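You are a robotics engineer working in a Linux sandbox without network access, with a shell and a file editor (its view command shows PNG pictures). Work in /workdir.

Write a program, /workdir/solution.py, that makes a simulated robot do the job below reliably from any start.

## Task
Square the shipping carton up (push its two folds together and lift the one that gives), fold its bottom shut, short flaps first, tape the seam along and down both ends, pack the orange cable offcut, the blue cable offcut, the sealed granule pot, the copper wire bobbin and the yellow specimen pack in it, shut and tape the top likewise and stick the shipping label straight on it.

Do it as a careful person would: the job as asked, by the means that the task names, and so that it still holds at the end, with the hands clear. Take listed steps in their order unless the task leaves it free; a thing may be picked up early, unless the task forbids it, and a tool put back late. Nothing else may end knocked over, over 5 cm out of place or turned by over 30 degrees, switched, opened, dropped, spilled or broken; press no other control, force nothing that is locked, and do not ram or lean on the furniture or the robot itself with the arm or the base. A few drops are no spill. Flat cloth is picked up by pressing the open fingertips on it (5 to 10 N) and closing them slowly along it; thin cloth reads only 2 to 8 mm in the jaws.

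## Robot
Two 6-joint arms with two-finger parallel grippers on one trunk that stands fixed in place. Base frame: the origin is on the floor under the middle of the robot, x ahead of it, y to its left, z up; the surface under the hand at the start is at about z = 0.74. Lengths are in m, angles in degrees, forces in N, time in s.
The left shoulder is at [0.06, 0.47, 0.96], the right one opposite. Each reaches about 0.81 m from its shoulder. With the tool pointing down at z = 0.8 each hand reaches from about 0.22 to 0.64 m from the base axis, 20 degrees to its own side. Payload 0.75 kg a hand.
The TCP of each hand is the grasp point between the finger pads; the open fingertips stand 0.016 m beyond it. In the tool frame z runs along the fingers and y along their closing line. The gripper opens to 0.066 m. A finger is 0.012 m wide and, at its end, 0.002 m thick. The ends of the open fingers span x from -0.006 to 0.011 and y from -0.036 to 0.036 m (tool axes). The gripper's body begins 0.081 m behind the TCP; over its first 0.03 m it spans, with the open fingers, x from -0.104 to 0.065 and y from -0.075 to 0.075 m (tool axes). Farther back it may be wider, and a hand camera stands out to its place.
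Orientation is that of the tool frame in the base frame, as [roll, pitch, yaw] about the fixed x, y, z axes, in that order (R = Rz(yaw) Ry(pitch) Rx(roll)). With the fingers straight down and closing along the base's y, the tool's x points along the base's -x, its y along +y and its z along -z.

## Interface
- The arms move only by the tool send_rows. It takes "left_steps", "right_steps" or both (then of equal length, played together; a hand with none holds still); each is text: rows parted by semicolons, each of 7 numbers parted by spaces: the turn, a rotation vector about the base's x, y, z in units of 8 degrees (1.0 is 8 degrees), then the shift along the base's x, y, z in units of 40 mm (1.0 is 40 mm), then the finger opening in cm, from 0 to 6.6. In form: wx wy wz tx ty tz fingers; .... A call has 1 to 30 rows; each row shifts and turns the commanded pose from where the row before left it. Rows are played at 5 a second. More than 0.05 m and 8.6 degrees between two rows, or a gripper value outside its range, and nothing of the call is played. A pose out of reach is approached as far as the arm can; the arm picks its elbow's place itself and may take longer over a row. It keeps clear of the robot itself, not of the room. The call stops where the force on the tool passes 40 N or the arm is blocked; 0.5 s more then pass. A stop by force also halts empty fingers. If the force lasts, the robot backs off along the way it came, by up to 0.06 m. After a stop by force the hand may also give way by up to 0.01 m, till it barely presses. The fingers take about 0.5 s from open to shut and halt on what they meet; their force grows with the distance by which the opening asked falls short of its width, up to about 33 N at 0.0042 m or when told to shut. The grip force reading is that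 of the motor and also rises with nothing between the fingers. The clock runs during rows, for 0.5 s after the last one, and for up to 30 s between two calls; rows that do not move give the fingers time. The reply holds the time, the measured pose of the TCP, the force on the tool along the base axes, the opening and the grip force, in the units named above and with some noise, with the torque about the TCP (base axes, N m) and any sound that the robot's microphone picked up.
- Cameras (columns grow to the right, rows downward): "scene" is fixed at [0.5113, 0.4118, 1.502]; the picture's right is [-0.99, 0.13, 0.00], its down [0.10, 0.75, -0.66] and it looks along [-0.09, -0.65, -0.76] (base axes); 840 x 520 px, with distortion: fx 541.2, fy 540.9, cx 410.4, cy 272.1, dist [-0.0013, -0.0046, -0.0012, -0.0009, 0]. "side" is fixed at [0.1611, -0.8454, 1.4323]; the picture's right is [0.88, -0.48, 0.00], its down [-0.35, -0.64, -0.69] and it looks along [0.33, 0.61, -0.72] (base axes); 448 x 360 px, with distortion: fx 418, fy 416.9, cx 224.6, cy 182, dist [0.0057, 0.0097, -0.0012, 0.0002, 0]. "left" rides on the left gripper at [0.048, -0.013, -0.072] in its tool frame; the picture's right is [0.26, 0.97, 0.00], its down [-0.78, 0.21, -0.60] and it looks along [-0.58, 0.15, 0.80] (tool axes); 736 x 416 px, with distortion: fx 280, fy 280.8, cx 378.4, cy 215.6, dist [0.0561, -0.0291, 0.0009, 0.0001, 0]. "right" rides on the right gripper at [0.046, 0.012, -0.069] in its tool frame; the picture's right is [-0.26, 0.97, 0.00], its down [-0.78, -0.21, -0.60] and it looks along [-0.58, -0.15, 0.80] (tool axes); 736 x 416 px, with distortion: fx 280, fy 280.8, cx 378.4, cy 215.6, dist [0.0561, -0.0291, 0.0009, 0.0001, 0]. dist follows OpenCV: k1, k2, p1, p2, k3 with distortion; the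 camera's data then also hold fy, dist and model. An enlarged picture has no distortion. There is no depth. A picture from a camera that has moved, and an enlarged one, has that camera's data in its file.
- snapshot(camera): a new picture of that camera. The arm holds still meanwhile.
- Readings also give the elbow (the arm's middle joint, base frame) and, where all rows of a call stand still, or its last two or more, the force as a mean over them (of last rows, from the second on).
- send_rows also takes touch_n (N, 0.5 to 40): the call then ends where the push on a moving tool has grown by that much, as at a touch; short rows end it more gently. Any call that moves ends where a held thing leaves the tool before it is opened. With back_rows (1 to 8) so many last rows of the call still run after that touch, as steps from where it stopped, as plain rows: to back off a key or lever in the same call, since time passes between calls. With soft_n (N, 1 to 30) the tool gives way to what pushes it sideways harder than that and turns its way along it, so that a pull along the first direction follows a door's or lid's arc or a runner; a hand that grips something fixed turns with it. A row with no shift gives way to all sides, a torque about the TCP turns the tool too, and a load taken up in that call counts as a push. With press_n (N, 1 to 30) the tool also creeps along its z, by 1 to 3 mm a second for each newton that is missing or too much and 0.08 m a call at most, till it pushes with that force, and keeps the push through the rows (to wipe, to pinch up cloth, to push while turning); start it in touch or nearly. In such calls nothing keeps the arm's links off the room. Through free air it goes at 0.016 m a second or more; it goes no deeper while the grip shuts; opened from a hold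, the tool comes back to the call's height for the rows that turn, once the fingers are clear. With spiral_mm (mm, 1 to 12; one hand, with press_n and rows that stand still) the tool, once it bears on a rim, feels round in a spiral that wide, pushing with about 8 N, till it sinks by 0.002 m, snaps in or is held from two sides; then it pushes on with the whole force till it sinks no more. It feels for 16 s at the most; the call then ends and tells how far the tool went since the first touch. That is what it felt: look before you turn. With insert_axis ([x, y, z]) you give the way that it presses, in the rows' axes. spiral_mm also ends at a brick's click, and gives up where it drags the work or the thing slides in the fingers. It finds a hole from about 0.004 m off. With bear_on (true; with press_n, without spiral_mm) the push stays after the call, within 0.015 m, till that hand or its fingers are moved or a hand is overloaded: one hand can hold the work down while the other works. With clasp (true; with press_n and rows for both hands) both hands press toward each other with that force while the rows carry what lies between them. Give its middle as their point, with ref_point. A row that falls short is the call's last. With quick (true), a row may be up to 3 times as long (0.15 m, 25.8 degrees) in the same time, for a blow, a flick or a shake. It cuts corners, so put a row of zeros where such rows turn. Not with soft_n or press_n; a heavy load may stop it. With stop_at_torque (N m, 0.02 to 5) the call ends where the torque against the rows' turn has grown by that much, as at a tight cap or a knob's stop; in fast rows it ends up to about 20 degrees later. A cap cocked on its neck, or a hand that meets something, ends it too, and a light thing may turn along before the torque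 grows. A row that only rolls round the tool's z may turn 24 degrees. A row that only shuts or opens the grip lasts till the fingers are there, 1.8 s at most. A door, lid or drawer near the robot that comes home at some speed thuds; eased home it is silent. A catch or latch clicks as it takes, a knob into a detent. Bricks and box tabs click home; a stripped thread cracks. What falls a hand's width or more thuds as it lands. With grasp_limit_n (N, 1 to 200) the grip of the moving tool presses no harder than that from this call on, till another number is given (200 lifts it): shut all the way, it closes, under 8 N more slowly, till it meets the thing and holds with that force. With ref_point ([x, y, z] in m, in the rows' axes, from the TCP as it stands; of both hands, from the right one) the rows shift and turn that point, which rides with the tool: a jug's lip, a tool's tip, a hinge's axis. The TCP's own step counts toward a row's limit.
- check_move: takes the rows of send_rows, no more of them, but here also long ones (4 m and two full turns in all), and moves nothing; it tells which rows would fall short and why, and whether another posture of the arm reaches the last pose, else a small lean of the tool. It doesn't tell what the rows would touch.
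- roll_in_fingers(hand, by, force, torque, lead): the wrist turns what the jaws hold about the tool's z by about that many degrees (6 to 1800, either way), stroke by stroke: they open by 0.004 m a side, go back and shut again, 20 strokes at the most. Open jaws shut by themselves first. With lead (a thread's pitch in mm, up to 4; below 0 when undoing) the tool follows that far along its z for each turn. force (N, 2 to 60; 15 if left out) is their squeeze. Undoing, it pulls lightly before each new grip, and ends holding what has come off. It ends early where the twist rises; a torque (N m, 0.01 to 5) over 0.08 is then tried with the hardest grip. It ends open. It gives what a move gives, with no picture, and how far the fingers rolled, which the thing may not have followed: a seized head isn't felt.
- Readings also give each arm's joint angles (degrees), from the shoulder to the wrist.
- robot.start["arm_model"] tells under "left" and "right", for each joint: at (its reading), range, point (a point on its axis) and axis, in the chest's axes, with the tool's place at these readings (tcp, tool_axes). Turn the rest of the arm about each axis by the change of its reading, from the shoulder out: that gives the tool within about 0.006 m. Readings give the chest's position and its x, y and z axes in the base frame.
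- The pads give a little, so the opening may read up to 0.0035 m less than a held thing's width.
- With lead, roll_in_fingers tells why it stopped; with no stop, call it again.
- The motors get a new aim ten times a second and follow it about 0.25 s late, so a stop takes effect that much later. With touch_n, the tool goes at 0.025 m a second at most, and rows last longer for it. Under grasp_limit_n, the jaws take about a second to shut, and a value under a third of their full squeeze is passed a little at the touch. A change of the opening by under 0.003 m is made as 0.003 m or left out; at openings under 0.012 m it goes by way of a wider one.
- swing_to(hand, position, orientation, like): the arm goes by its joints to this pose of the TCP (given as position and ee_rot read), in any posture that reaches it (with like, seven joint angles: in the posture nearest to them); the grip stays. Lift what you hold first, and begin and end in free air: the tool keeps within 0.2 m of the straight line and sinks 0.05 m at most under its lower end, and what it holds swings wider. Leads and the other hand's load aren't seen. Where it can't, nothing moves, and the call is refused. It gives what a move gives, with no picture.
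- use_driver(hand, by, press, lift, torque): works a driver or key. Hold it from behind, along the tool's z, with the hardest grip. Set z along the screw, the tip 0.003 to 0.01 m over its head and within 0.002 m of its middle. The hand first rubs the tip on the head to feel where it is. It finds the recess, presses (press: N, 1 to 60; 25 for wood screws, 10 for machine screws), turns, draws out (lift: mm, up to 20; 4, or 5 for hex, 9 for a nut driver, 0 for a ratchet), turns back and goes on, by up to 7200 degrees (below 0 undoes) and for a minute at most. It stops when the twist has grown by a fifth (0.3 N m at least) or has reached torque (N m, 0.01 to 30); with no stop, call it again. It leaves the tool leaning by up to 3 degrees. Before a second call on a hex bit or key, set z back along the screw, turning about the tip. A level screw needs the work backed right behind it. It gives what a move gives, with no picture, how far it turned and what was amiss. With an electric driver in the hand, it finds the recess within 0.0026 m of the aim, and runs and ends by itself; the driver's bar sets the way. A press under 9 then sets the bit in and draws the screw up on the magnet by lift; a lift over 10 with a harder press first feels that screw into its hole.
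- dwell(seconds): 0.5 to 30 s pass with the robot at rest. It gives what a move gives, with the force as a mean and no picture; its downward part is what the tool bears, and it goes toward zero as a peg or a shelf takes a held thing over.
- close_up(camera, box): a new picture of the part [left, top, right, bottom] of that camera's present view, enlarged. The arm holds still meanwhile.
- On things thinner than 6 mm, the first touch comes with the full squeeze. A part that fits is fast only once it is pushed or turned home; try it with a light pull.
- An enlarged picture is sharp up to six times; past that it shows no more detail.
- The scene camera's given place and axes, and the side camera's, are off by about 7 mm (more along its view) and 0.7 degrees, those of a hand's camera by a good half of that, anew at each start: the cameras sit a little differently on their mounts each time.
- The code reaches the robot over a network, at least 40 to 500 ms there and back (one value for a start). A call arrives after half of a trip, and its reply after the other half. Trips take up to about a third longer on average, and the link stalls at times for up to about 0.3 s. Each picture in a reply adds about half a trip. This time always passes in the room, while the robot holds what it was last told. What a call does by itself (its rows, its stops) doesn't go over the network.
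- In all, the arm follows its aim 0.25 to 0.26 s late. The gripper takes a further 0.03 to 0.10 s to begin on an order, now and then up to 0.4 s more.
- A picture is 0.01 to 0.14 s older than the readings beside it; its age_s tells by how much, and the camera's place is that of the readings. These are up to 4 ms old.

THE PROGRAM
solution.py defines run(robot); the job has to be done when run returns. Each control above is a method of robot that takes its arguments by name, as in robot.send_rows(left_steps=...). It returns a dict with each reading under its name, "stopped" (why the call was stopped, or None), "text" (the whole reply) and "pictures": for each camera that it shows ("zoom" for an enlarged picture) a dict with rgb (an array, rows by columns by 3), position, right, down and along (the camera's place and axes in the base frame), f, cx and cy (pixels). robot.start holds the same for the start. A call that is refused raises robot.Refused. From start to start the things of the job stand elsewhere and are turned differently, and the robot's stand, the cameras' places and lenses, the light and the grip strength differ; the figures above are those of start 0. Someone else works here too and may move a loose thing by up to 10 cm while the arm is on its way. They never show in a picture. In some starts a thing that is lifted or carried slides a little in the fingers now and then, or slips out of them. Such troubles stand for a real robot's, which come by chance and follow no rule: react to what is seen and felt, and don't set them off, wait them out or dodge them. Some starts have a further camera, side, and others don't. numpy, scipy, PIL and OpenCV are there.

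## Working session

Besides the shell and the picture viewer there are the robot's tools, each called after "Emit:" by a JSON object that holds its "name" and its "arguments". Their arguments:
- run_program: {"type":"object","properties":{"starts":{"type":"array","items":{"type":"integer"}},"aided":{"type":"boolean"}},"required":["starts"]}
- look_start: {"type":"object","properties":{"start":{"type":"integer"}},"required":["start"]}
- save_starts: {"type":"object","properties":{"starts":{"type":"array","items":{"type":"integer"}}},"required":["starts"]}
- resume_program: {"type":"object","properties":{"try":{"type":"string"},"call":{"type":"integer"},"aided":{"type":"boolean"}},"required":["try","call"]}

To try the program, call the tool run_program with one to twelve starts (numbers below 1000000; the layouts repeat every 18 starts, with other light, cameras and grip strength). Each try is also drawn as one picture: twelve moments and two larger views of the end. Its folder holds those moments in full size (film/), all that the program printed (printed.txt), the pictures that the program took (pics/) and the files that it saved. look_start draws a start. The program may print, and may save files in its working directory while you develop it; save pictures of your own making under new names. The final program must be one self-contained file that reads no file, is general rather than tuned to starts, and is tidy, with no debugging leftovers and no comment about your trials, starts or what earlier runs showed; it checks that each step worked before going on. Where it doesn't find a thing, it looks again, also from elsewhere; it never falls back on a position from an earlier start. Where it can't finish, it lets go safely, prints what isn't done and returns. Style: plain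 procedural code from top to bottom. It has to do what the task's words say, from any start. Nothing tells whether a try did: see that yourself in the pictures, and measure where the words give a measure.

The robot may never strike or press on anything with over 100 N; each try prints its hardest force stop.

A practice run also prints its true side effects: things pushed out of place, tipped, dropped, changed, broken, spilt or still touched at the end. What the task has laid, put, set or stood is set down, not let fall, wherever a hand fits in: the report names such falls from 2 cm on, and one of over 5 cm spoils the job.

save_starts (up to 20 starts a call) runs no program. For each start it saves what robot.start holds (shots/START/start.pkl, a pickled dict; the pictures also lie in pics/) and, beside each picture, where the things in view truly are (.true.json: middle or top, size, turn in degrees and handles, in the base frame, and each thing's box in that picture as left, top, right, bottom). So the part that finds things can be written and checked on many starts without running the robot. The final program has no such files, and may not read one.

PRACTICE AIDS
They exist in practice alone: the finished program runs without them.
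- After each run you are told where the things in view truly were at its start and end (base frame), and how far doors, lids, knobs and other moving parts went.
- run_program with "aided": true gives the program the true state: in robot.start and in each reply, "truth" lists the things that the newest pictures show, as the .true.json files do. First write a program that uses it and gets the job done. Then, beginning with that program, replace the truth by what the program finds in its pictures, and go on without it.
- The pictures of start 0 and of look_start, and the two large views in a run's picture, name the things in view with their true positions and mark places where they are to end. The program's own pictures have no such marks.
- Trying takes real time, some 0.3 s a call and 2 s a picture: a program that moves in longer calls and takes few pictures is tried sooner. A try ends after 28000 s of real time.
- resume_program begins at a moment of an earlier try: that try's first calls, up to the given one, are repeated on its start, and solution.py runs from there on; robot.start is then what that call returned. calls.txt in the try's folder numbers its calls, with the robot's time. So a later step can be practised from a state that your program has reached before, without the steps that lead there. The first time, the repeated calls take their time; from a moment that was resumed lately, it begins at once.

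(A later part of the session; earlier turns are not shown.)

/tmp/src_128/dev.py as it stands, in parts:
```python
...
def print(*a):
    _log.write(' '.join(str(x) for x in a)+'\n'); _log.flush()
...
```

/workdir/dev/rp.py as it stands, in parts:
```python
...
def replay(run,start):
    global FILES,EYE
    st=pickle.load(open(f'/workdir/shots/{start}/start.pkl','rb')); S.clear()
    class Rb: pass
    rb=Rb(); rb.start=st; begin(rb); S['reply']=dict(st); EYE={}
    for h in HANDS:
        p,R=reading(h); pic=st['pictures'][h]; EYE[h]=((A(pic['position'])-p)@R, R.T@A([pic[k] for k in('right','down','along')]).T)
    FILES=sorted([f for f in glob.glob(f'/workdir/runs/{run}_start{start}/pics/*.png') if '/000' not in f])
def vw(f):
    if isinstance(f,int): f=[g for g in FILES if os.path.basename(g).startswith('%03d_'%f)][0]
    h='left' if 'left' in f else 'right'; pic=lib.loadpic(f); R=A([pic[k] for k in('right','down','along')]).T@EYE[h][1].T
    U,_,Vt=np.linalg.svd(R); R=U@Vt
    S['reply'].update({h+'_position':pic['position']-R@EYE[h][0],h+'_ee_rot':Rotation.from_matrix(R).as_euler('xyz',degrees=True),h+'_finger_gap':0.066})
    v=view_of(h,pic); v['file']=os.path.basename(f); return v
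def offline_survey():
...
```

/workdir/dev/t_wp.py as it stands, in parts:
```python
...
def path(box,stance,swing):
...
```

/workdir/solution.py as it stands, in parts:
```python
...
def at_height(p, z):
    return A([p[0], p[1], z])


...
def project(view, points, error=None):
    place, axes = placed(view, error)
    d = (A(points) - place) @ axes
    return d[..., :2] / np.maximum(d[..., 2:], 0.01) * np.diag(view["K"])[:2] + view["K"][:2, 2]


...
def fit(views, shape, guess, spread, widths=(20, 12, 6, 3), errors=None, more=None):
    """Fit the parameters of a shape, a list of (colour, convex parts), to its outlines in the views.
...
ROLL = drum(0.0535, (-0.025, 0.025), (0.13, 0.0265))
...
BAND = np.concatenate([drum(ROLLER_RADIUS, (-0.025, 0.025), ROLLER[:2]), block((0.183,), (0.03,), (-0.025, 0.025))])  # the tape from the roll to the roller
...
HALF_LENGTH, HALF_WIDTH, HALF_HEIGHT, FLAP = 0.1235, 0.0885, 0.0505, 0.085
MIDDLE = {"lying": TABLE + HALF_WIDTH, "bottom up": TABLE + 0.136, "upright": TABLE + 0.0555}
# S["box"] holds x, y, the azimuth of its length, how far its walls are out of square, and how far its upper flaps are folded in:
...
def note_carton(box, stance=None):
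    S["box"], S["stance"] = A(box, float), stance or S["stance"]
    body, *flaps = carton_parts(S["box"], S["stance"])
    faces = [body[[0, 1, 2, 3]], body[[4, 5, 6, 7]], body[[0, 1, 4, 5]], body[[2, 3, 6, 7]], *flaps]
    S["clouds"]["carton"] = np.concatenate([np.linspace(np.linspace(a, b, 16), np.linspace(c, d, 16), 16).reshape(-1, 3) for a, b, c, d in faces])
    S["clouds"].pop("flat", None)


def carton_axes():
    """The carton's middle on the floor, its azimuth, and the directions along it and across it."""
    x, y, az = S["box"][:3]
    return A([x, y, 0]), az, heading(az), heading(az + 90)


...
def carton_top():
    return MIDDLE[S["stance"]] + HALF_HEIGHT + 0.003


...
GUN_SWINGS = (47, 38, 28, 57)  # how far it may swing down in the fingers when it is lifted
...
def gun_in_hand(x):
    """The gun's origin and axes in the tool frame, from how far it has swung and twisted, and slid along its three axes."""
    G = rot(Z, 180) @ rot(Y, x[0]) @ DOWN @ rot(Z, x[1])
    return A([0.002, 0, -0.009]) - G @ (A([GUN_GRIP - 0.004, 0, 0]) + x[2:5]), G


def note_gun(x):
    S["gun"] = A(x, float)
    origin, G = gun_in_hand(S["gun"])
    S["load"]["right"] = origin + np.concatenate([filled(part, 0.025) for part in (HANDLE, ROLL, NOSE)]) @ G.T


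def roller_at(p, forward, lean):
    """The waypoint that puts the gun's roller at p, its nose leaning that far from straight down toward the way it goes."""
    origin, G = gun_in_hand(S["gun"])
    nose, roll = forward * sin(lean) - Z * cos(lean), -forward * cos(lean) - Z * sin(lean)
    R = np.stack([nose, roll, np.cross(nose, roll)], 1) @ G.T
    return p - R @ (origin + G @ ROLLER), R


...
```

View /tmp/f279.png

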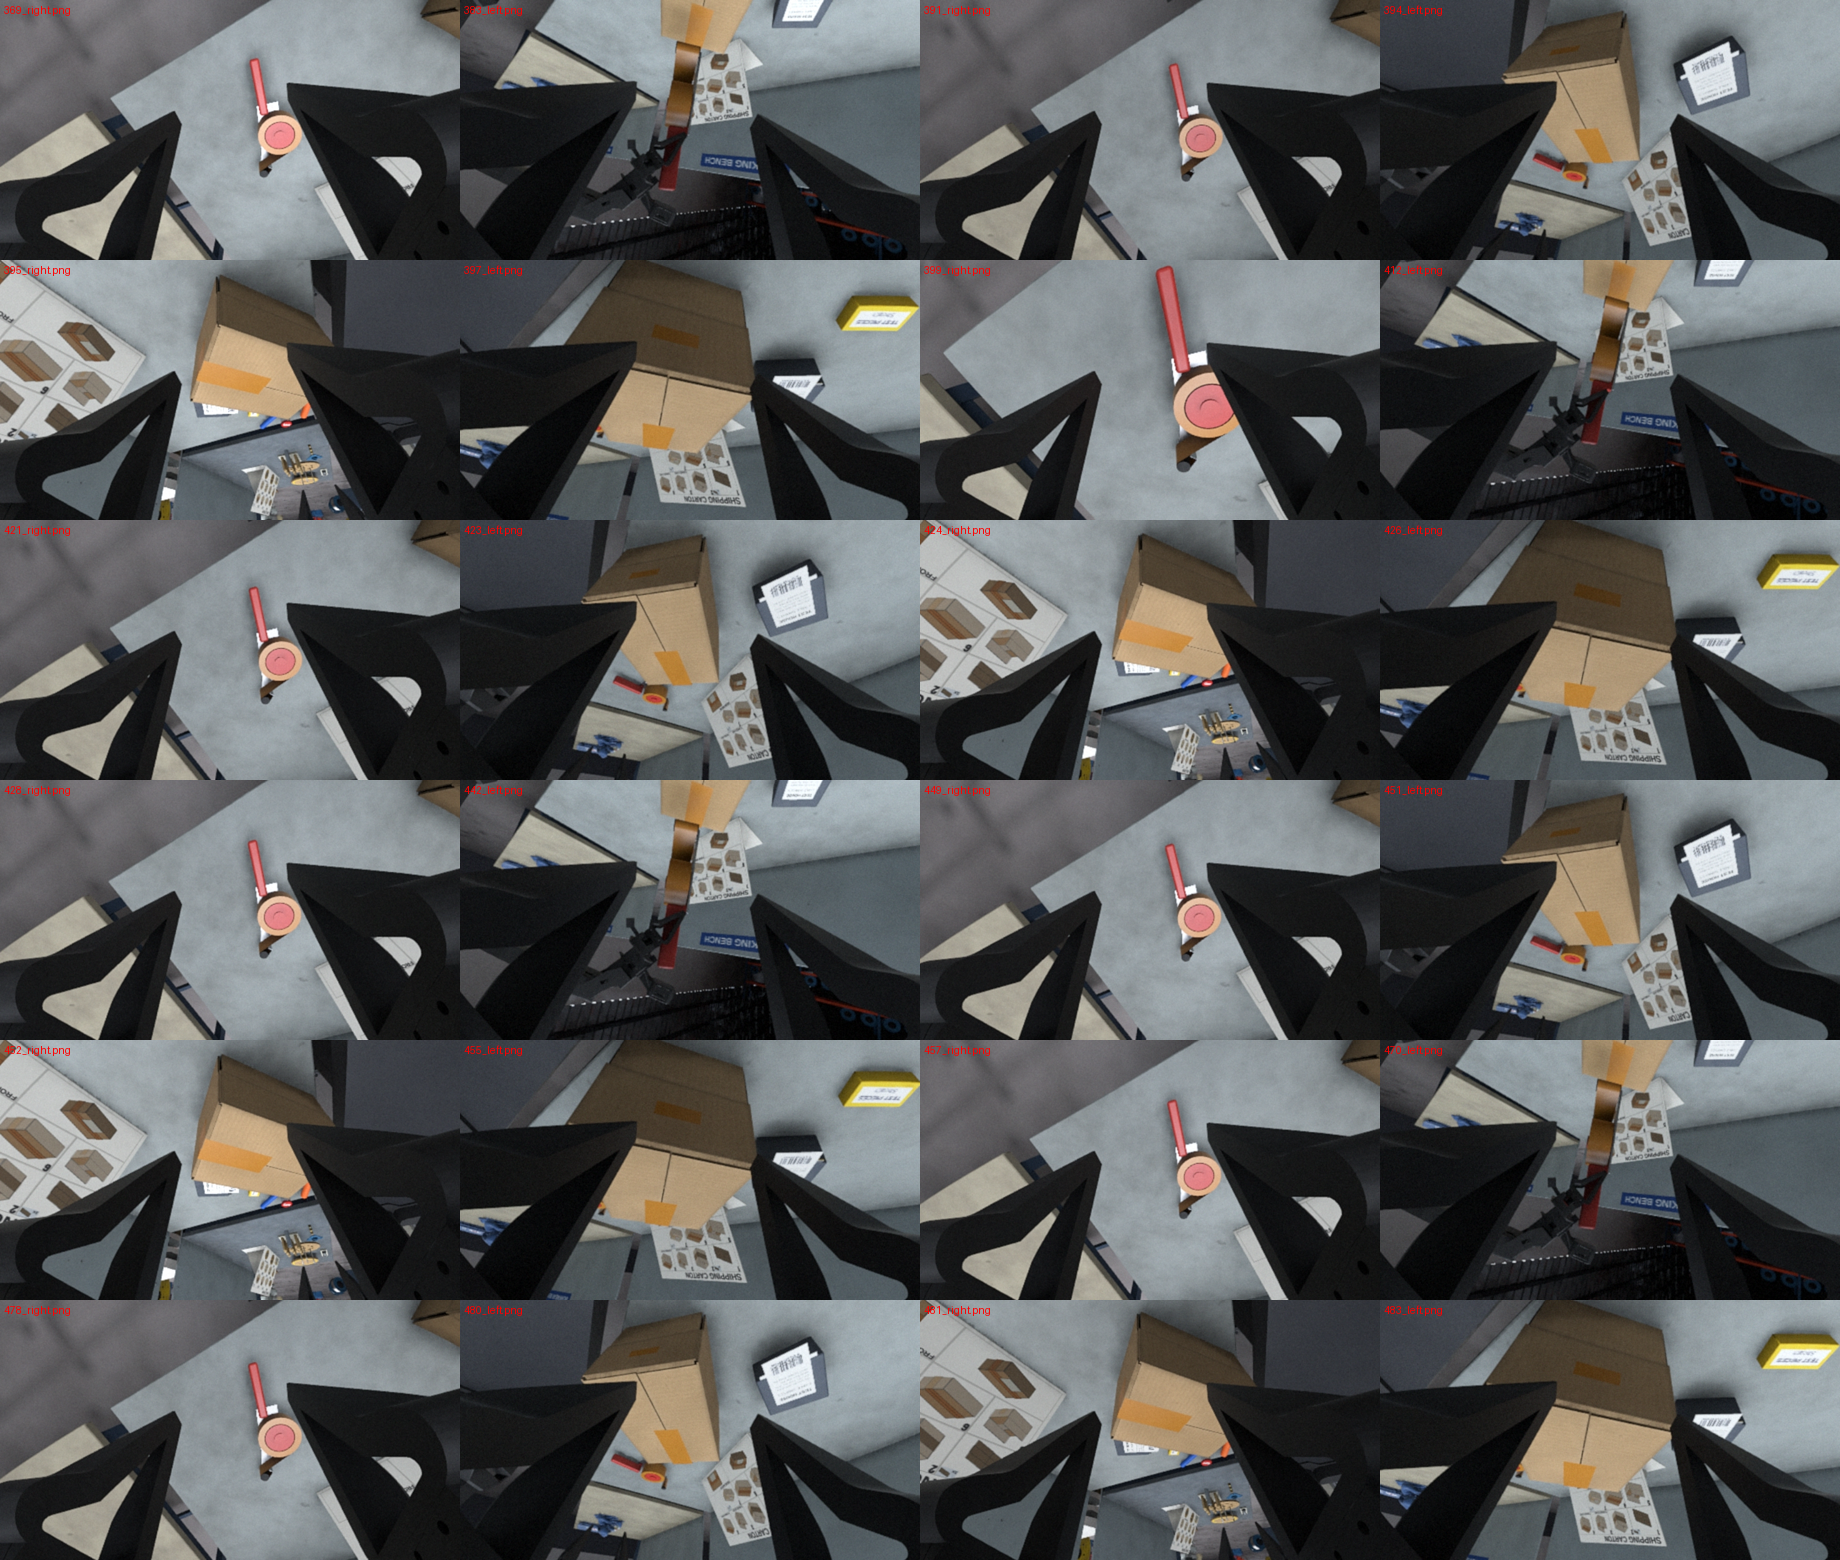

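View /tmp/f283.png

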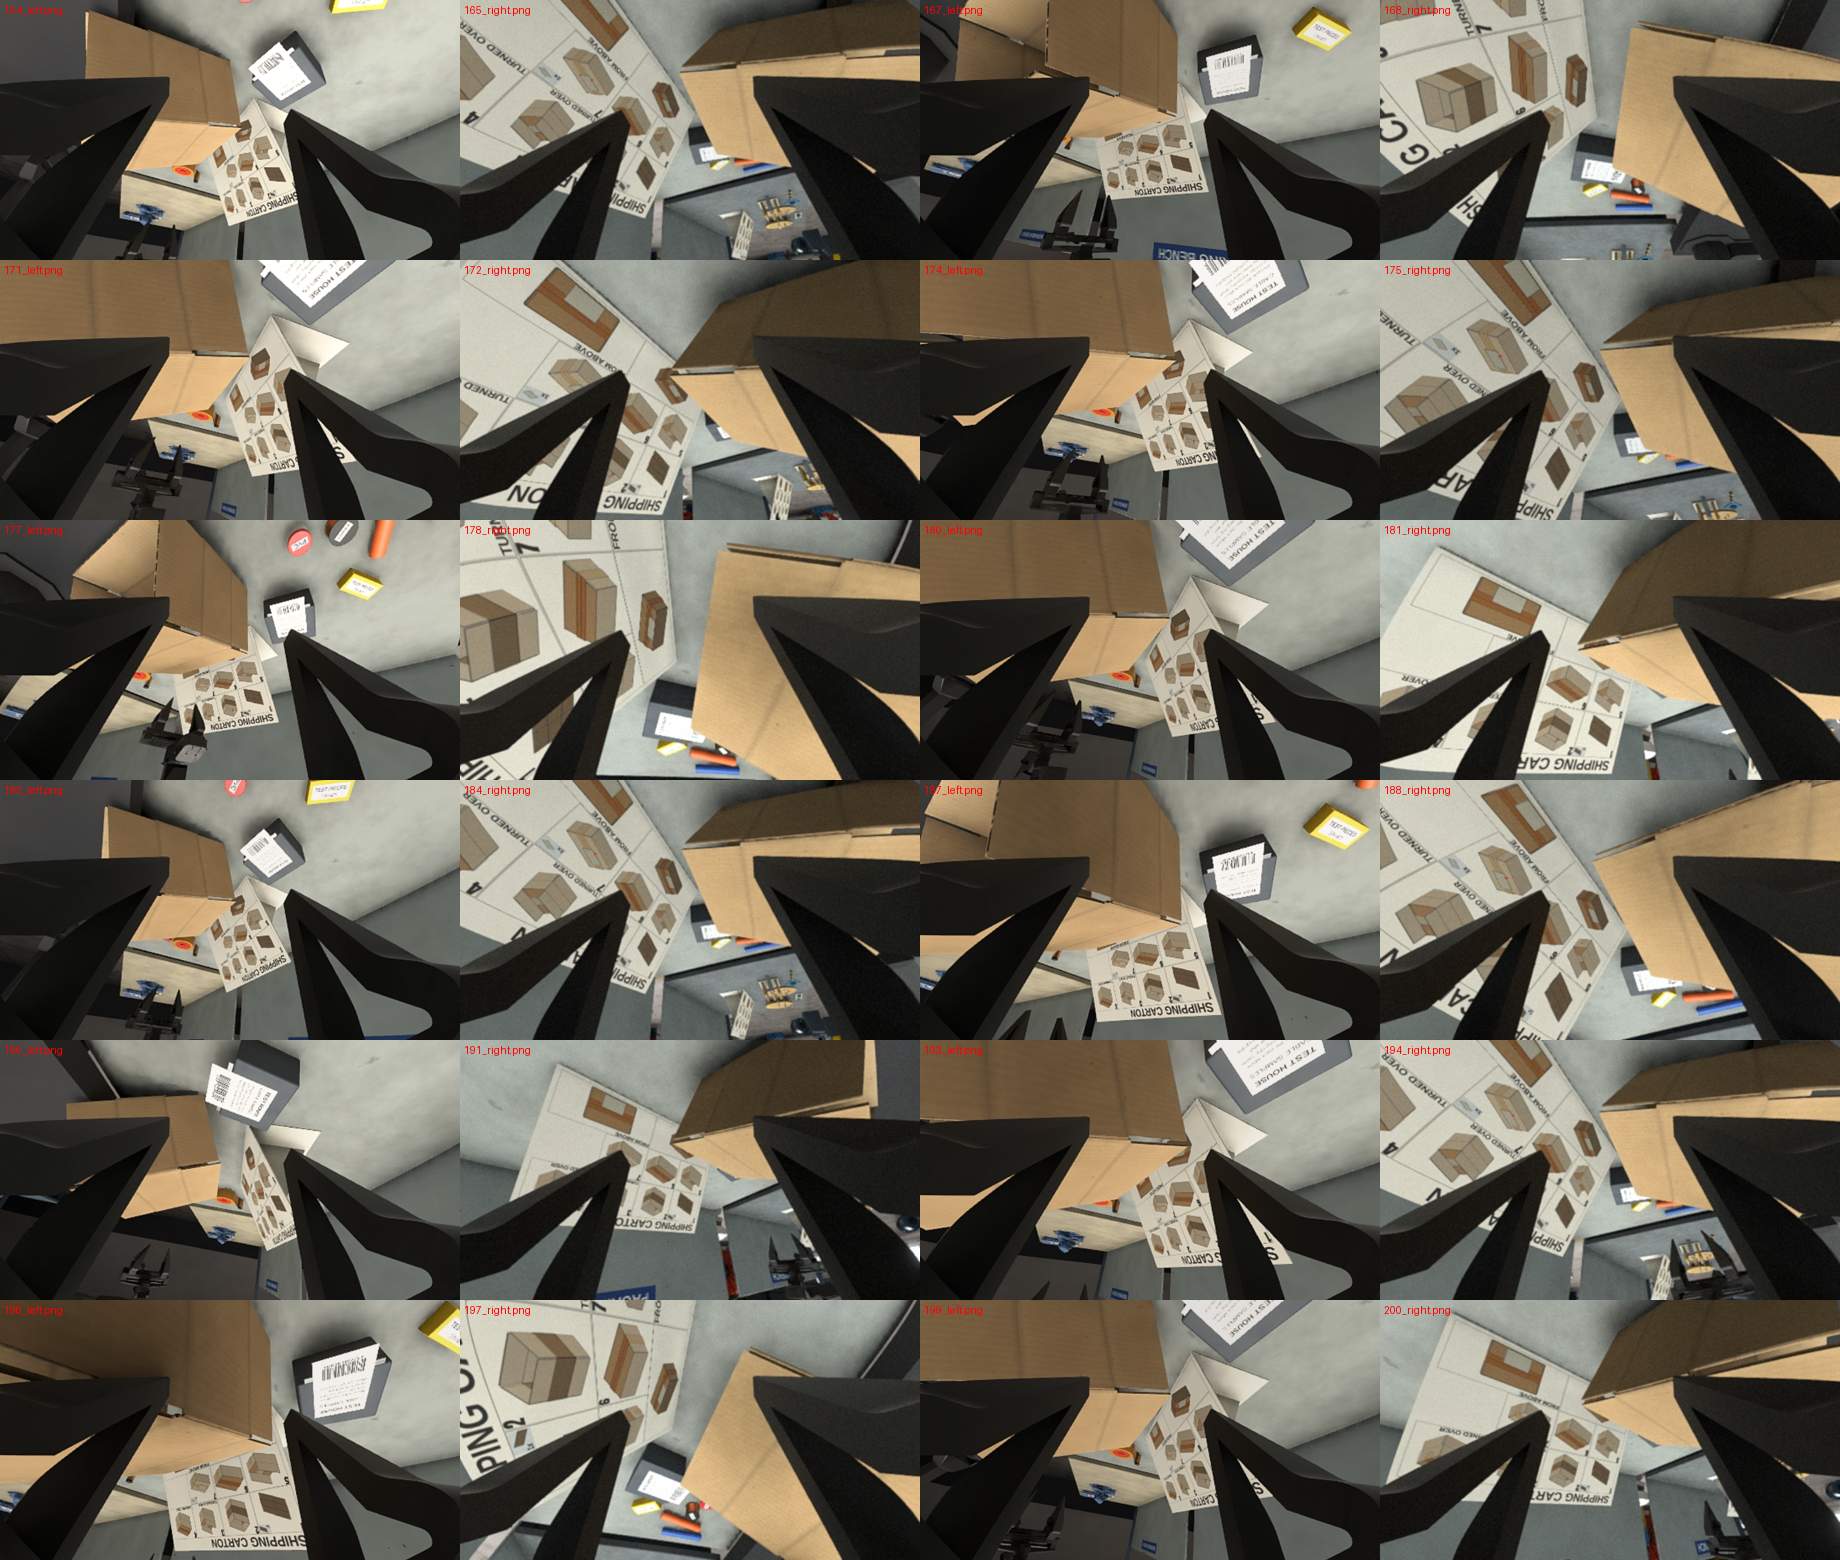

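View /workdir/runs/131_start283/film.png

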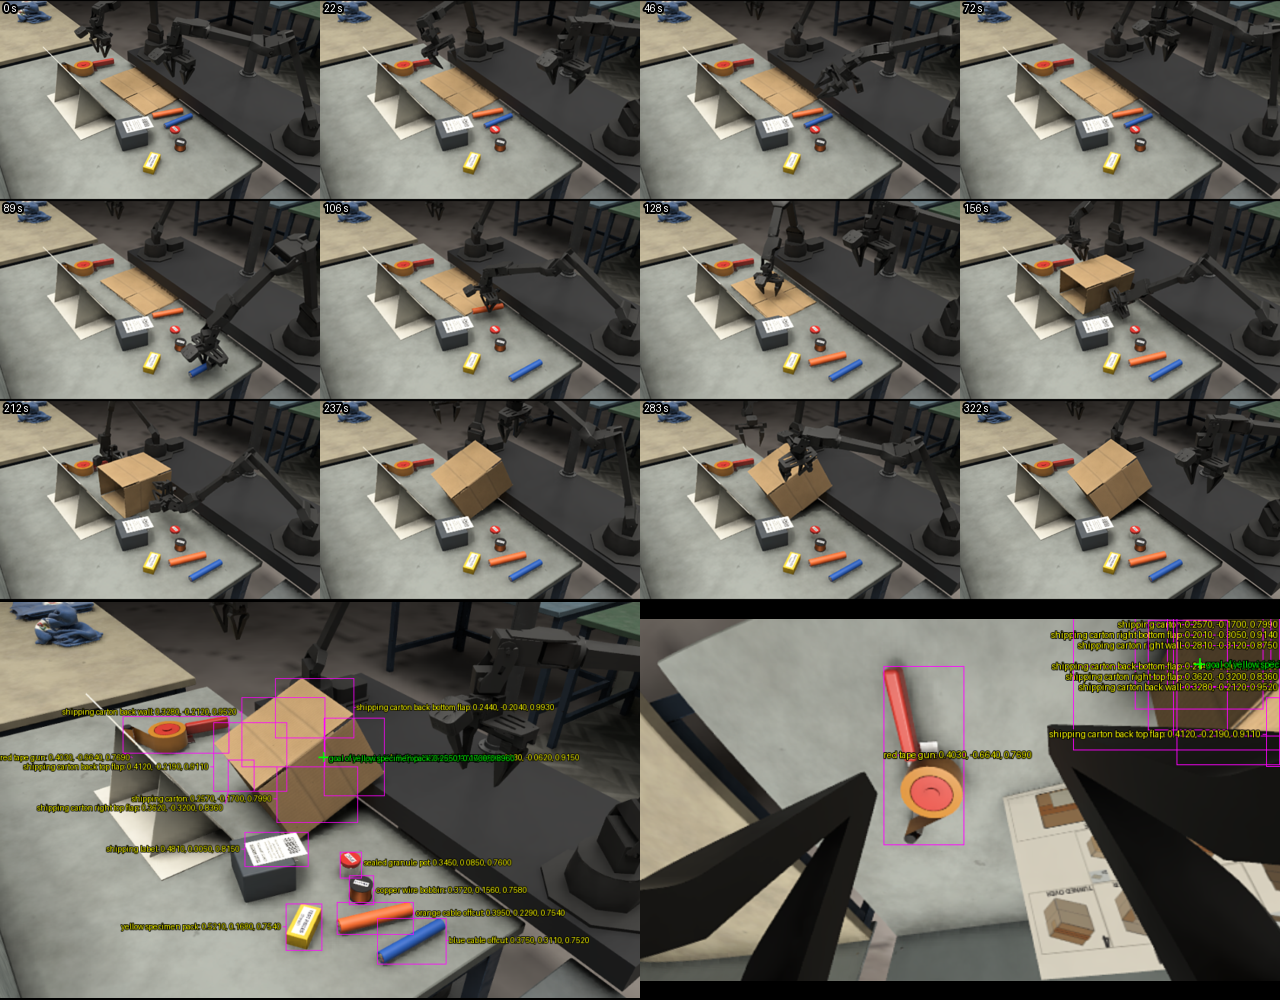

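```bash
cd /workdir; cat src/j_tape.py; sed -n '/^STEEP_TILT/,$p' src/g_carton.py; awk '{t=$0} 1' runs/131_start283/calls.txt | cut -c1-200 | sed -n '88,125p'; ls runs/131_start279/pics | grep png | tail -45 | tr '\n' ' '
```

```text
# ---------------------------------------------------------------- the tape gun

GUN_GRIP, GUN_TILT = 0.052, 25  # where on its handle it is taken, and at what tilt
GUN_SWINGS = (47, 38, 28, 57)  # how far it may swing down in the fingers when it is lifted
SWINGING_GRIP = 15  # a grip so light that it swings as far as it can, which keeps the wrist bent all along the seam
FIRST_LEAN, LAST_LEAN = 61, -67  # of the gun on the two end walls


def gun_in_hand(x):
    """The gun's origin and axes in the tool frame, from how far it has swung and twisted, and slid along its three axes."""
    G = rot(Z, 180) @ rot(Y, x[0]) @ DOWN @ rot(Z, x[1])
    return A([0.002, 0, -0.009]) - G @ (A([GUN_GRIP - 0.004, 0, 0]) + x[2:5]), G


def note_gun(x):
    S["gun"] = A(x, float)
    origin, G = gun_in_hand(S["gun"])
    S["load"]["right"] = origin + np.concatenate([filled(part, 0.025) for part in (HANDLE, ROLL, NOSE)]) @ G.T


def roller_at(p, forward, lean):
    """The waypoint that puts the gun's roller at p, its nose leaning that far from straight down toward the way it goes."""
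    origin, G = gun_in_hand(S["gun"])
    nose, roll = forward * sin(lean) - Z * cos(lean), -forward * cos(lean) - Z * sin(lean)
    R = np.stack([nose, roll, np.cross(nose, roll)], 1) @ G.T
    return p - R @ (origin + G @ ROLLER), R


def gun_grip(place, tilt, spare):
    """The pose that grips the lying gun; a little askew where the wrist would else have less than that leeway there and just above."""
    p = at_height(frame(*place)(X * GUN_GRIP), TABLE + 0.021)
    return p, max((tool(place[2] + turn, tilt, 180) for turn in (0, 3, -3, 6, -6, 9, -9)),
                  key=lambda R: min(spare, *(leeway("right", p + Z * up, R) for up in (0, 0.02, 0.04, 0.07))))


def has_gun():
    return "right" in S["load"] and 0.015 < opening("right") < 0.027


def see_lying_gun(expected):
    S["load"].pop("right", None)
    note(GUN, expected)
    if not seek(GUN, [look_from("right", *vantage("right", S["clouds"][GUN], np.clip(expected[2], -45, 45), 70))]):
        search(GUN)


def take_gun():
    for _ in range(4):
        see_lying_gun(S["at"][GUN])
        S.setdefault("gun home", S["at"][GUN])
        p, R = gun_grip(S["at"][GUN], GUN_TILT, 0.004)
        travel(right=(p - 0.05 * R[:, 2], R, 0.045))
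        settle(right=(p - 0.05 * R[:, 2], R))
        if feel_along("right", 0.05 * R[:, 2], 0.003):
            grip("right", 0, hold=6, grasp_limit_n=SWINGING_GRIP)
            move("right", shifted("right", Z * 0.1, R @ rot(Y, 10)), step=0.006, turn=1)
            move("right", shifted("right", Z * 0.08), step=0.012, hold=2)
            grip("right", 0, grasp_limit_n=200)
            note_gun([GUN_SWINGS[0], 0, 0, 0, 0])
            if has_gun():
                return S["clouds"].pop(GUN)
        let_go("right", 0.045)
    raise Failed("the tape gun could not be taken")


def put_gun_down(place):
    """Nose first, so that it swings level in the fingers as it comes down. If it has slipped or slid, it is taken anew."""
    for _ in range(4):
        if not has_gun():
            take_gun()
        p, R = gun_grip(place, np.clip(S["gun"][0] - 3, 20, 33), 0.014)
        travel(right=(p + Z * 0.1, R))
        if has_gun():
            if move("right", (p + Z * 0.002,), step=0.006, hold=2):
                move("right", (p + Z * 0.002, R), step=0.003, turn=1)
            let_go("right", 0.045)
            see_lying_gun(place)
            if np.linalg.norm((S["at"][GUN] - place) * [1, 1, 0.0015]) < 0.035:
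                return
    raise Failed("the tape gun could not be put down")


def sees_gun():
    """Hold the gun over the seam and measure, looking along the seam, how it hangs in the fingers. False if it has slid too far."""
    centre, az, e, _ = carton_axes()
    travel(right=roller_at(at_height(centre, carton_top() + 0.1) + e * 0.03, -e, 0))

    def shape(x):
        (p, R), (origin, G) = pose("right"), gun_in_hand(x)
        return [("tape", [p + (origin + part @ G.T) @ R.T for part in (ROLL, BAND)])]

    whole = pose("right")[0] + S["load"]["right"] @ pose("right")[1].T
    for turn, slope in ((0, 15), (15, 30), (-15, 25)):
        view = look_from("left", *vantage("left", whole, az + turn, slope))
        fits = [fit([view], shape, (swing, 0, slid, 0, 0), (8, 0.7, 0.006, 0.002, 0.008), (30, 20, 12, 8, 5, 3))
                for slid, swing in product((0, -0.03, -0.06), GUN_SWINGS)]
        x, _, agree = max(fits, key=lambda tried: tried[2][0, 0] * (1 + 5 * tried[0][2]))
        if has_gun() and agree[0, 0] > max(14, 0.25 * agree[0, 1]):
            note_gun(x)
            return x[2] > -0.02
    return False


def tape_seam():
    """Run the tape up the far end, along the seam and down the near end, while the left hand holds the flaps and the carton.

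    If the gun meets something on its way there, or the tape does not take, both hands back off."""
    centre, az, e, n = carton_axes()
    top, wall = at_height(centre, carton_top()), HALF_LENGTH + ROLLER_RADIUS

    def roller(along, up, lean, press=0, aside=0):
        """A waypoint for the roller; press is in newtons, downward."""
        p = top + e * along + Z * up + n * aside
        return roller_at(p - press * give("right", p) * (1.3 * Z + 0.3 * n), -e, lean)

    def roll(*points, step=0.004, aside=0):
        move("right", *(roller(*point, aside=aside) for point in points), step=step, turn=3, hold=1)

    def holding(p, press):
        return p - Z * (0.002 + press * give("left", p))

    def hold_down(p, R, gap):
        travel(left=tip_at(p + Z * 0.075, R, gap))
        move("left", tip_at(holding(p, 15), R), step=0.006, hold=1)

    def let_up(rise=0.07):
        move("left", shifted("left", Z * rise), shifted("left", Z * (rise + 0.03) + n * 0.16))

    def back_off():
        roll((wall + 0.06, -0.02, FIRST_LEAN), (wall + 0.06, 0.12, FIRST_LEAN), step=0.012, aside=-0.05)

    def tape_wall(side, lean, ups, asides):
        """Push the roller on an end wall, deeper and farther aside until the tape is heard to unroll, and roll it through these heights."""
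        S["heard"] = ""
        for aside, depth in product(asides, (-0.004, 0.008, 0.013, 0.018, 0.023)):
            roll((side * (wall - depth), ups[0], lean), step=0.003, aside=aside)
            if "rip" in S["heard"]:
                break
        roll(*((side * (wall - max(depth, 0.004) - 0.005), up, lean) for up in ups[1:]), step=0.003, aside=aside)
        return "rip" in S["heard"]

    travel(right=roller(wall + 0.02, -0.04, FIRST_LEAN))
    if S["reply"]["stopped"]:
        return back_off()
    settle(right=roller(wall + 0.02, -0.04, FIRST_LEAN))
    hold_down(top, tool(az, 48), OPEN)
    if not tape_wall(1, FIRST_LEAN, (-0.04, -0.046, 0.02), (0, -0.011, 0.011)):
        back_off()
        return let_up(0.07 + FLAP)
    move("left", tip_at(holding(top - 0.07 * e, 11), tool(az, 48)), step=0.008)
    roll((wall, 0.04, 50), (0.104, 0.035, 0), step=0.008)
    settle(right=roller(0.104, 0.035, 0))
    roll((0.104, ROLLER_RADIUS, 0, 14))
    roll((0.04, ROLLER_RADIUS, 0, 14))
    let_up()
    roll((-0.04, ROLLER_RADIUS, 0, 14), (-0.118, ROLLER_RADIUS, -5, 14))
    roll((-0.125, 0.03, -10), (-wall - 0.014, 0.015, LAST_LEAN), step=0.008)
    hold_down(top - 0.035 * e + 0.025 * n, tool(az - 47, 48), 0)
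    roll((-wall - 0.014, -0.016, LAST_LEAN))
    tape_wall(-1, LAST_LEAN, (-0.016, -0.052), (0.005, 0.016, -0.006))
    roll((-wall - 0.03, -0.044, -50), (-wall - 0.04, 0.08, -25), step=0.008)
    let_up()
    note_carton(np.r_[S["box"][:4], 90, 90, 90, 90])


def shows_tape(hand, *lines):
    """Look from a hand's end of the carton whether tape, which is of a stronger colour than the card beside it, lies all along these lines."""
    _, az, _, n = carton_axes()
    view, shares = look_from(hand, *vantage(hand, np.concatenate(lines), az + 180 * (hand == "right"), 35)), []
    for line in lines:
        pixels = project(view, line + np.multiply.outer((0, 0.05, -0.05), n)[:, None])
        middle, *beside = sample(np.float32(view["strength"]), pixels)
        shares.append(np.mean((middle > np.median(beside) + 0.15) | ~in_sight(view, pixels)[0]))
    return min(shares) > 0.9


def is_taped(down=0.034):
    """Whether tape lies all along the seam and that far down both ends."""
    centre, _, e, _ = carton_axes()
    top = at_height(centre, carton_top() - 0.004)
    return all(shows_tape(hand, np.linspace(top, top + out * 0.112, 12), top + out * HALF_LENGTH - np.outer(np.linspace(0.014, down, 5), Z))
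               for hand, out in (("left", -e), ("right", e)))


def is_taped_below():
    centre, _, e, _ = carton_axes()
    return any(shows_tape(hand, centre + out * HALF_LENGTH + np.outer(TABLE + np.linspace(0.018, 0.034, 5), Z)) for hand, out in (("left", -e), ("right", e)))


def tape_up():
    for down in [0.048] + 7 * [0.034]:
        slide_to(work_place(), 0.04)
        take_gun()
        if sees_gun():
            tape_seam()
        put_gun_down(S["gun home"])
        see_carton(loose=20)
        if is_taped(down):
            return
    raise Failed("the tape does not lie all along the seam and down both ends")
STEEP_TILT, LOW_TILT, SPLAY = 40, 80, 30
OFF_MIDDLE = 0.023  # how far from the middle of its walls' height the carton is clasped to be turned over
SQUEEZE, CLASP_GAP = 0.006, 0.042  # how far into its wall each hand is sent at first, and how far its fingers are apart
LIGHT, FIRM = 0.01, 0.018  # how far the two hands together are to stay behind their aims, to slide the carton and to lift it
CLASP_FORCE = 15  # but they push no harder than this


def clasp_on(point, az, tilt, spin, clear=-SQUEEZE):
    """Waypoints that put the open fingertips of both hands at the carton's end walls, on either side of a point.

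    The right hand lies low, as far as it can reach that way."""
    out = heading(az) * (HALF_LENGTH + clear)
    right = [tip_at(point + out, tool(az + 180, t, spin), CLASP_GAP) for t in np.arange(max(tilt, LOW_TILT), tilt - 1, -2)]
    return {"left": tip_at(point - out, tool(az, tilt, -spin), CLASP_GAP), "right": max(right, key=lambda way: min(0.01, leeway("right", *way[:2])))}


def together(poses, **options):
    """Play a list of waypoints for both hands."""
    return go(**{h: [both[h] for both in poses] for h in HANDS}, **options)


def carry(keys, firmness):
    """Clasp the carton at the first of some poses, each given as for clasp_on, carry it through the others and let go."""
    if travel(**clasp_on(*keys[0], 0.022)):
        raise Failed("the hands could not get to the carton's ends")
    settle(**clasp_on(*keys[0], 0.022))
    squeeze = SQUEEZE
    together([clasp_on(*keys[0])], step=0.005, hold=1)
    legs = [np.linspace(a, b, int(np.abs((b - a) / [0.012, 0.012, 0.012, 3, 4, 6]).max()) + 2)[1:] for a, b in zip(*[[np.r_[key] for key in keys[k:]] for k in (0, 1)])]
    path = np.concatenate([[np.r_[keys[0]]] * 2, *legs])
    for way in np.split(path, [1, 2, 3, *range(5, len(path) - 1, 6)]):
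        behind = (lag("right") - lag("left")) @ heading(way[0][3])
        push = S["reply"]["right_contact_force"] @ heading(way[0][3])
        squeeze = np.clip(squeeze + min((firmness - behind) / 2.5, (CLASP_FORCE - push) / 5000), 0.002, firmness)
        for h in HANDS:
            straighten(h)
        if together([clasp_on(k[:3], *k[3:], -squeeze) for k in way]):
            drop = min(fingertips(h)[2] for h in HANDS) - keys[-1][0][2]
            go(**{h: [shifted(h, -Z * drop)] for h in HANDS}, step=0.008)
            break
    apart_by = unit(at_height(fingertips("left") - fingertips("right"), 0)) * (squeeze + 0.025)
    go(left=[shifted("left", apart_by)], right=[shifted("right", -apart_by)], step=0.006)
    for h in HANDS:
        rebase(h)
88 195.8 s send_rows
89 200.2 s send_rows
90 200.2 s snapshot
91 200.4 s snapshot
92 208.0 s send_rows
93 208.8 s send_rows
94 209.6 s send_rows
95 211.6 s send_rows
96 212.3 s send_rows
97 213.1 s send_rows
98 214.0 s send_rows
99 215.0 s send_rows
100 216.8 s send_rows
101 218.8 s send_rows
102 220.8 s send_rows
103 222.6 s send_rows
104 224.4 s send_rows
105 226.6 s send_rows
106 228.4 s send_rows
107 235.8 s send_rows
108 237.4 s send_rows
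109 237.5 s snapshot
110 237.6 s snapshot
111 240.2 s send_rows
112 240.3 s snapshot
113 240.4 s snapshot
114 243.4 s send_rows
115 243.5 s snapshot
116 243.6 s snapshot
117 246.1 s send_rows
118 246.2 s snapshot
119 246.3 s snapshot
120 249.6 s send_rows
121 249.7 s snapshot
122 249.8 s snapshot
123 253.7 s send_rows
124 253.7 s snapshot
125 253.9 s snapshot
277_left.png 278_right.png 280_left.png 282_right.png 296_left.png 304_right.png 306_left.png 307_right.png 309_left.png 311_right.png 325_left.png 333_right.png 335_left.png 336_right.png 338_left.png 340_right.png 354_left.png 362_right.png 364_left.png 365_right.png 367_left.png 369_right.png 383_left.png 391_right.png 394_left.png 395_right.png 397_left.png 399_right.png 412_left.png 421_right.png 423_left.png 424_right.png 426_left.png 428_right.png 442_left.png 449_right.png 451_left.png 452_right.png 455_left.png 457_right.png 470_left.png 478_right.png 480_left.png 481_right.png 483_left.png 
```

```bash
cd /workdir; python - <<'E'
import glob
from PIL import Image, ImageDraw
F=sorted(f for f in glob.glob('runs/131_start279/pics/*.png') if '/000' not in f)[-36:-20]
F+=sorted(f for f in glob.glob('runs/131_start283/pics/*.png') if '/000' not in f and 120<int(f.split('/')[-1][:3])<142)[:8]
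W,H=460,260
im=Image.new('RGB',(4*W,6*H))
for i,f in enumerate(F):
    t=Image.open(f).convert('RGB').resize((W,H)); ImageDraw.Draw(t).text((4,4),f[14:17]+' '+f.split('/')[-1],fill=(255,0,0))
    im.paste(t,(i%4*W,i//4*H))
im.save('/tmp/g.png')
E
```

```text
(no output)
```

View /tmp/g.png

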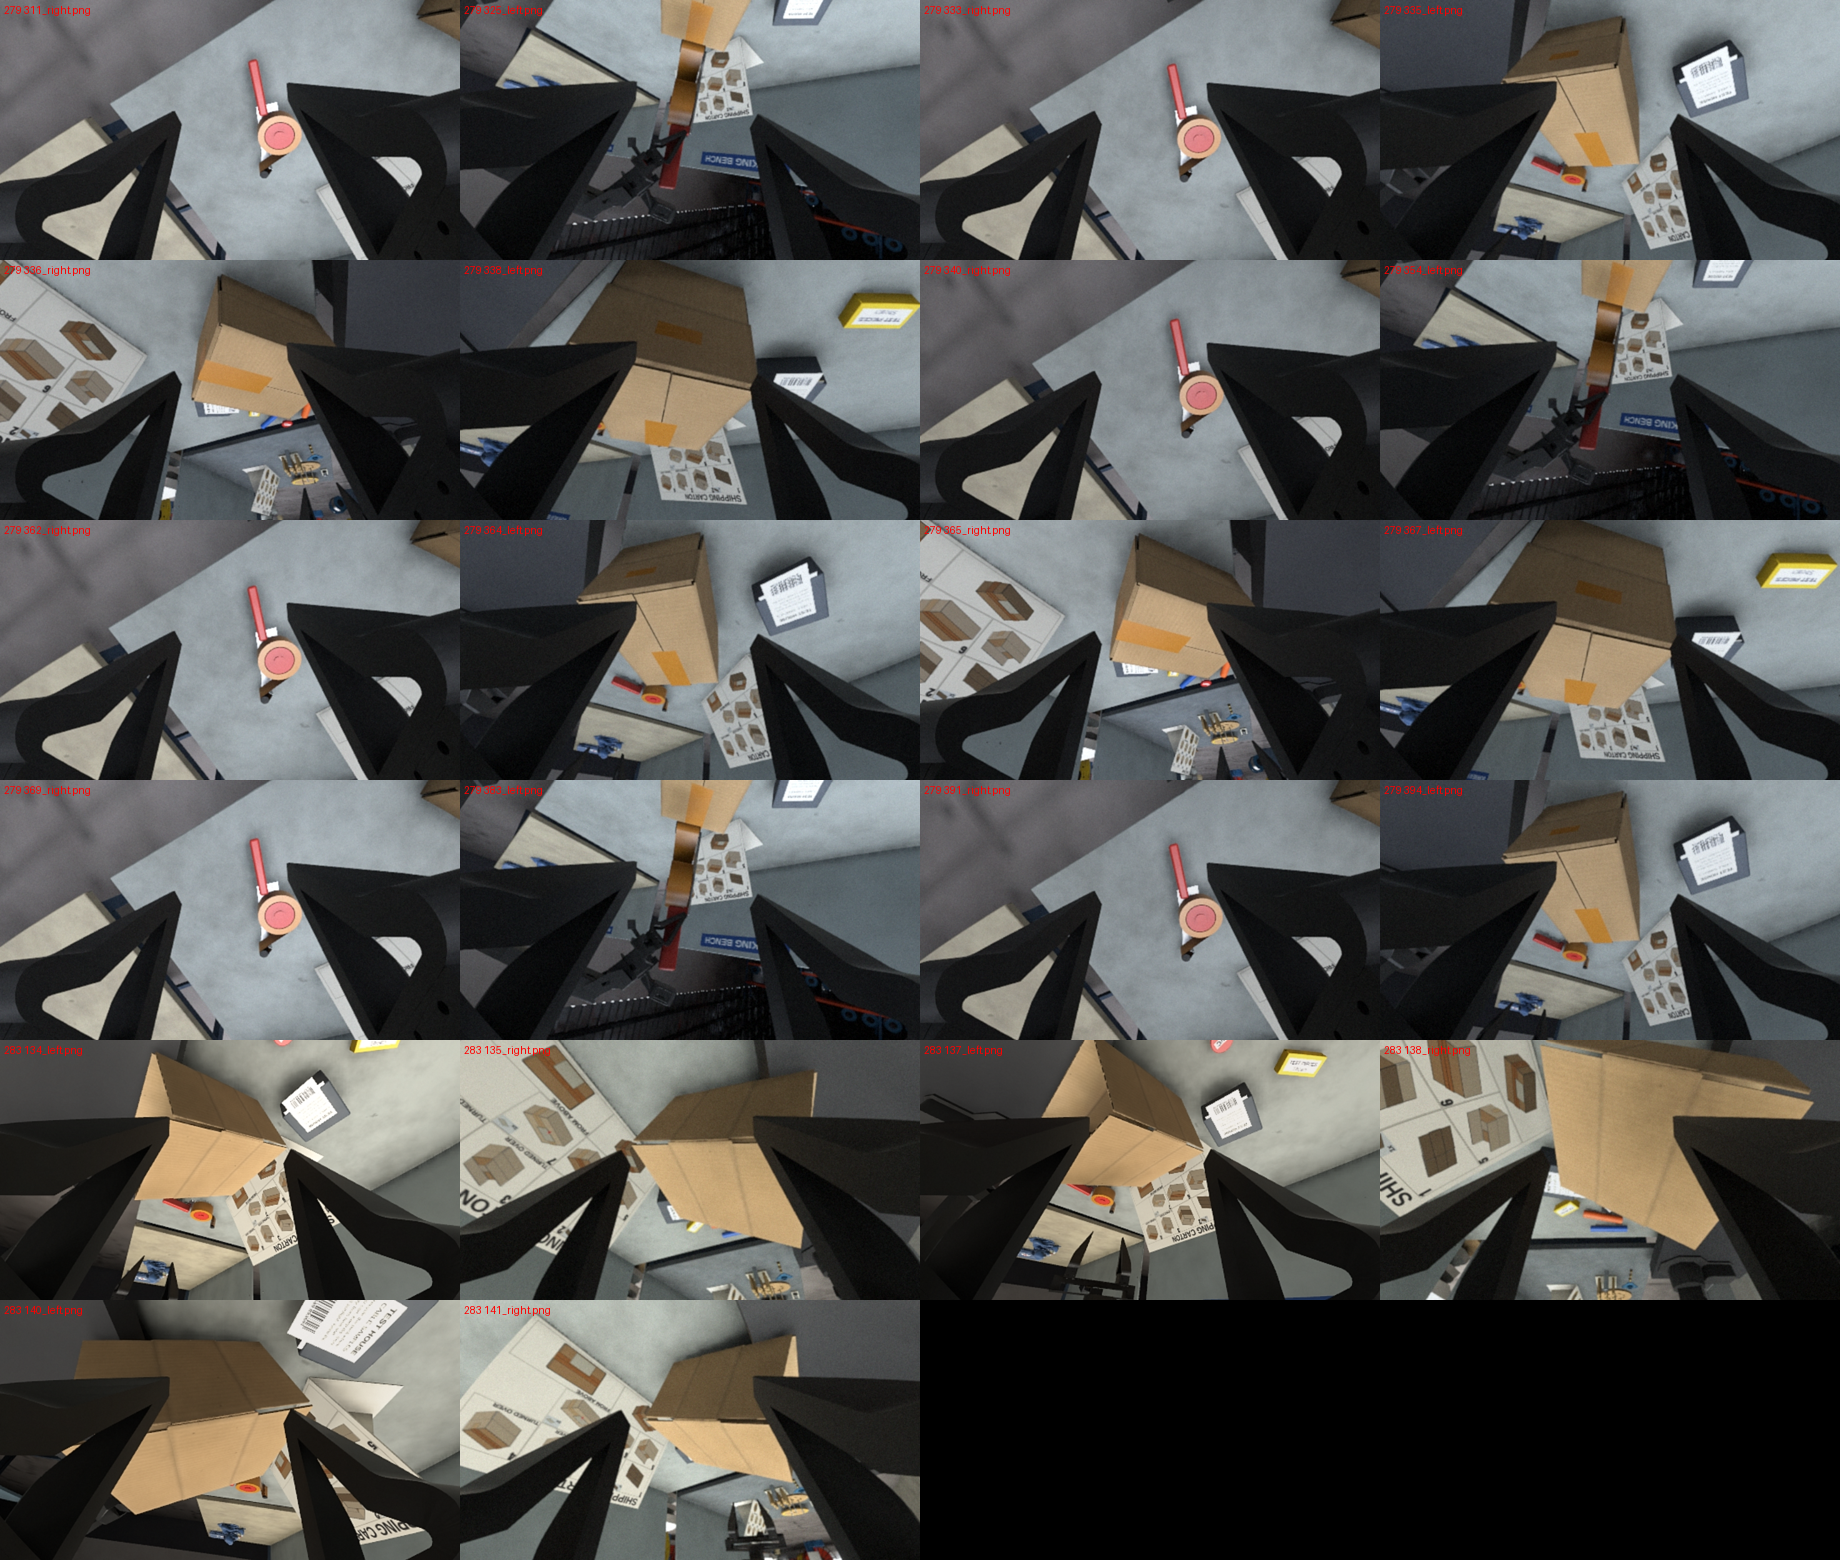

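Emit:
{"name": "save_starts", "arguments": {"starts": [279]}}

```text
shots/279: start.pkl, pics/000_scene.true.json, pics/000_right.true.json, pics/000_left.true.json, pics/000_side.true.json
```

```bash
cd /workdir; cat > /tmp/t8.py <<'E'
exec(open('/workdir/dev/rp.py').read())
from PIL import Image, ImageDraw
replay('131',279); offline_survey()
note_carton([0.351,-0.162,-47,0,90,90,90,90],'bottom up'); note_gun([47,0,0,0,0])
centre, az, e, _ = carton_axes()
p,R=roller_at(at_height(centre, carton_top() + 0.1) + e * 0.03, -e, 0)
def shape(x):
    origin, G = gun_in_hand(x)
    return [("tape", [p + (origin + part @ G.T) @ R.T for part in (ROLL, BAND)])]
names=[os.path.basename(f) for f in FILES]; i=names.index('277_left.png'); print(names[i-6:i+1])
first=[int(n[:3]) for n in names[:i] if 'left' in n][-1]
im=Image.new('RGB',(736*2,416*2))
for j,k in enumerate((first,296,325,354)):
    view=vw(k)
    fits = [fit([view], shape, (swing, 0, slid, 0, 0), (8, 0.7, 0.006, 0.002, 0.008), (30, 20, 12, 8, 5, 3)) for slid, swing in product((0, -0.03, -0.06), GUN_SWINGS)]
    print(k); 
    for x,_,a in sorted(fits,key=lambda t:-t[2][0,0]*(1+5*t[0][2]))[:5]: print('  ',np.round(x*[1,1,1000,1000,1000],1),a[0])
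    t=Image.open([f for f in FILES if os.path.basename(f).startswith(str(k))][0]).convert('RGB').point(lambda v:int(255*(v/255)**0.6)); d=ImageDraw.Draw(t)
    x=max(fits,key=lambda t:t[2][0,0]*(1+5*t[0][2]))[0]
    for u,v in project(view,np.concatenate(shape(x)[0][1])): d.point((u,v),fill=(0,255,0))
    for u,v in project(view,p[None]): d.ellipse((u-2,v-2,u+2,v+2),fill=(0,255,255))
    im.paste(t.crop((200,0,568,330)).resize((464,416)),(j%3*464,j//3*416))
g=sorted(glob.glob('/workdir/runs/131_start278/pics/*_left.png'))
im.save('/tmp/h.png')
E
timeout 100 python /tmp/t8.py; sed -n '205,262p' runs/131_start279/calls.txt | tr '\n' ';'; grep -n "^ROLL\|^BAND\|^NOSE\|^HANDLE" solution.py
```

```text
['195_right.png', '211_left.png', '212_right.png', '215_right.png', '229_left.png', '274_right.png', '277_left.png']
229
   [ 42.4   0.2 -24.2  -0.7   1.3] [26 74]
   [ 43.1   0.2 -24.1  -0.6   0.2] [25 73]
   [ 44.2   0.2 -23.8  -0.6  -1.5] [22 74]
   [38.1  0.   0.4 -0.2  7.3] [12 67]
   [ 38.1   0.  -30.   -0.1   4.6] [12 73]
296
   [ 45.8   0.  -58.6  -0.1  -0.9] [33 63]
   [ 46.2   0.  -58.7  -0.1  -1.9] [33 63]
   [ 44.2   0.  -58.4  -0.1   1.8] [31 63]
   [ 46.6   0.  -58.7  -0.1  -2.9] [31 62]
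   [46.5  0.   0.2 -0.  -2.6] [20 57]
325
   [ 47.5   0.  -58.6  -0.1   2.7] [35 64]
   [ 47.7   0.  -58.7  -0.1   2. ] [34 64]
   [ 48.    0.  -58.8  -0.1   0.9] [34 64]
   [ 45.9   0.1 -58.1  -0.1   5.1] [30 64]
   [47.8  0.   0.1 -0.   1.7] [20 60]
354
   [ 44.9   0.  -58.4  -0.1   3.1] [33 64]
   [ 45.2   0.  -58.4  -0.1   2.1] [33 64]
   [ 45.9   0.1 -58.5  -0.1   0.2] [33 64]
   [ 45.5   0.  -58.4  -0.1   1.3] [32 64]
   [ 44.3   0.  -30.3  -0.    3.6] [24 66]
205 477.3 s send_rows;206 481.6 s send_rows;207 483.6 s send_rows;208 490.3 s send_rows;209 494.2 s send_rows;210 500.9 s send_rows;211 502.2 s send_rows;212 504.8 s send_rows;213 509.4 s send_rows;214 511.9 s send_rows;215 513.6 s send_rows;216 515.2 s send_rows;217 516.5 s send_rows;218 517.8 s send_rows;219 519.1 s send_rows;220 522.0 s send_rows;221 523.6 s send_rows;222 524.9 s send_rows;223 526.2 s send_rows;224 527.5 s send_rows;225 531.0 s send_rows;226 537.7 s send_rows;227 539.8 s send_rows;228 546.8 s send_rows;229 550.0 s send_rows;230 555.0 s send_rows;231 556.6 s send_rows;232 558.1 s send_rows;233 564.8 s send_rows;234 565.7 s send_rows;235 565.9 s snapshot;236 570.8 s send_rows;237 571.0 s snapshot;238 571.3 s snapshot;239 573.4 s send_rows;240 573.6 s snapshot;241 578.1 s send_rows;242 578.2 s snapshot;243 585.5 s send_rows;244 587.1 s send_rows;245 588.0 s send_rows;246 589.0 s send_rows;247 591.9 s send_rows;248 595.2 s send_rows;249 599.4 s send_rows;250 601.8 s send_rows;251 603.3 s send_rows;252 610.1 s send_rows;253 612.9 s send_rows;254 615.0 s send_rows;255 615.2 s snapshot;256 622.6 s send_rows;257 627.1 s send_rows;258 631.8 s send_rows;259 633.5 s send_rows;260 634.9 s send_rows;261 641.5 s send_rows;262 641.6 s snapshot;541:HANDLE = block((-0.058, 0.07), (-0.0105, 0.0105), (-0.013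, 0.013))
543:ROLL = drum(0.0535, (-0.025, 0.025), (0.13, 0.0265))
544:NOSE = block((0.17, 0.25), (-0.05, 0.02), (-0.029, 0.029))
545:ROLLER, ROLLER_RADIUS = A([0.234, -0.0335, 0]), 0.012
546:BAND = np.concatenate([drum(ROLLER_RADIUS, (-0.025, 0.025), ROLLER[:2]), block((0.183,), (0.03,), (-0.025, 0.025))])  # the tape from the roll to the roller
```

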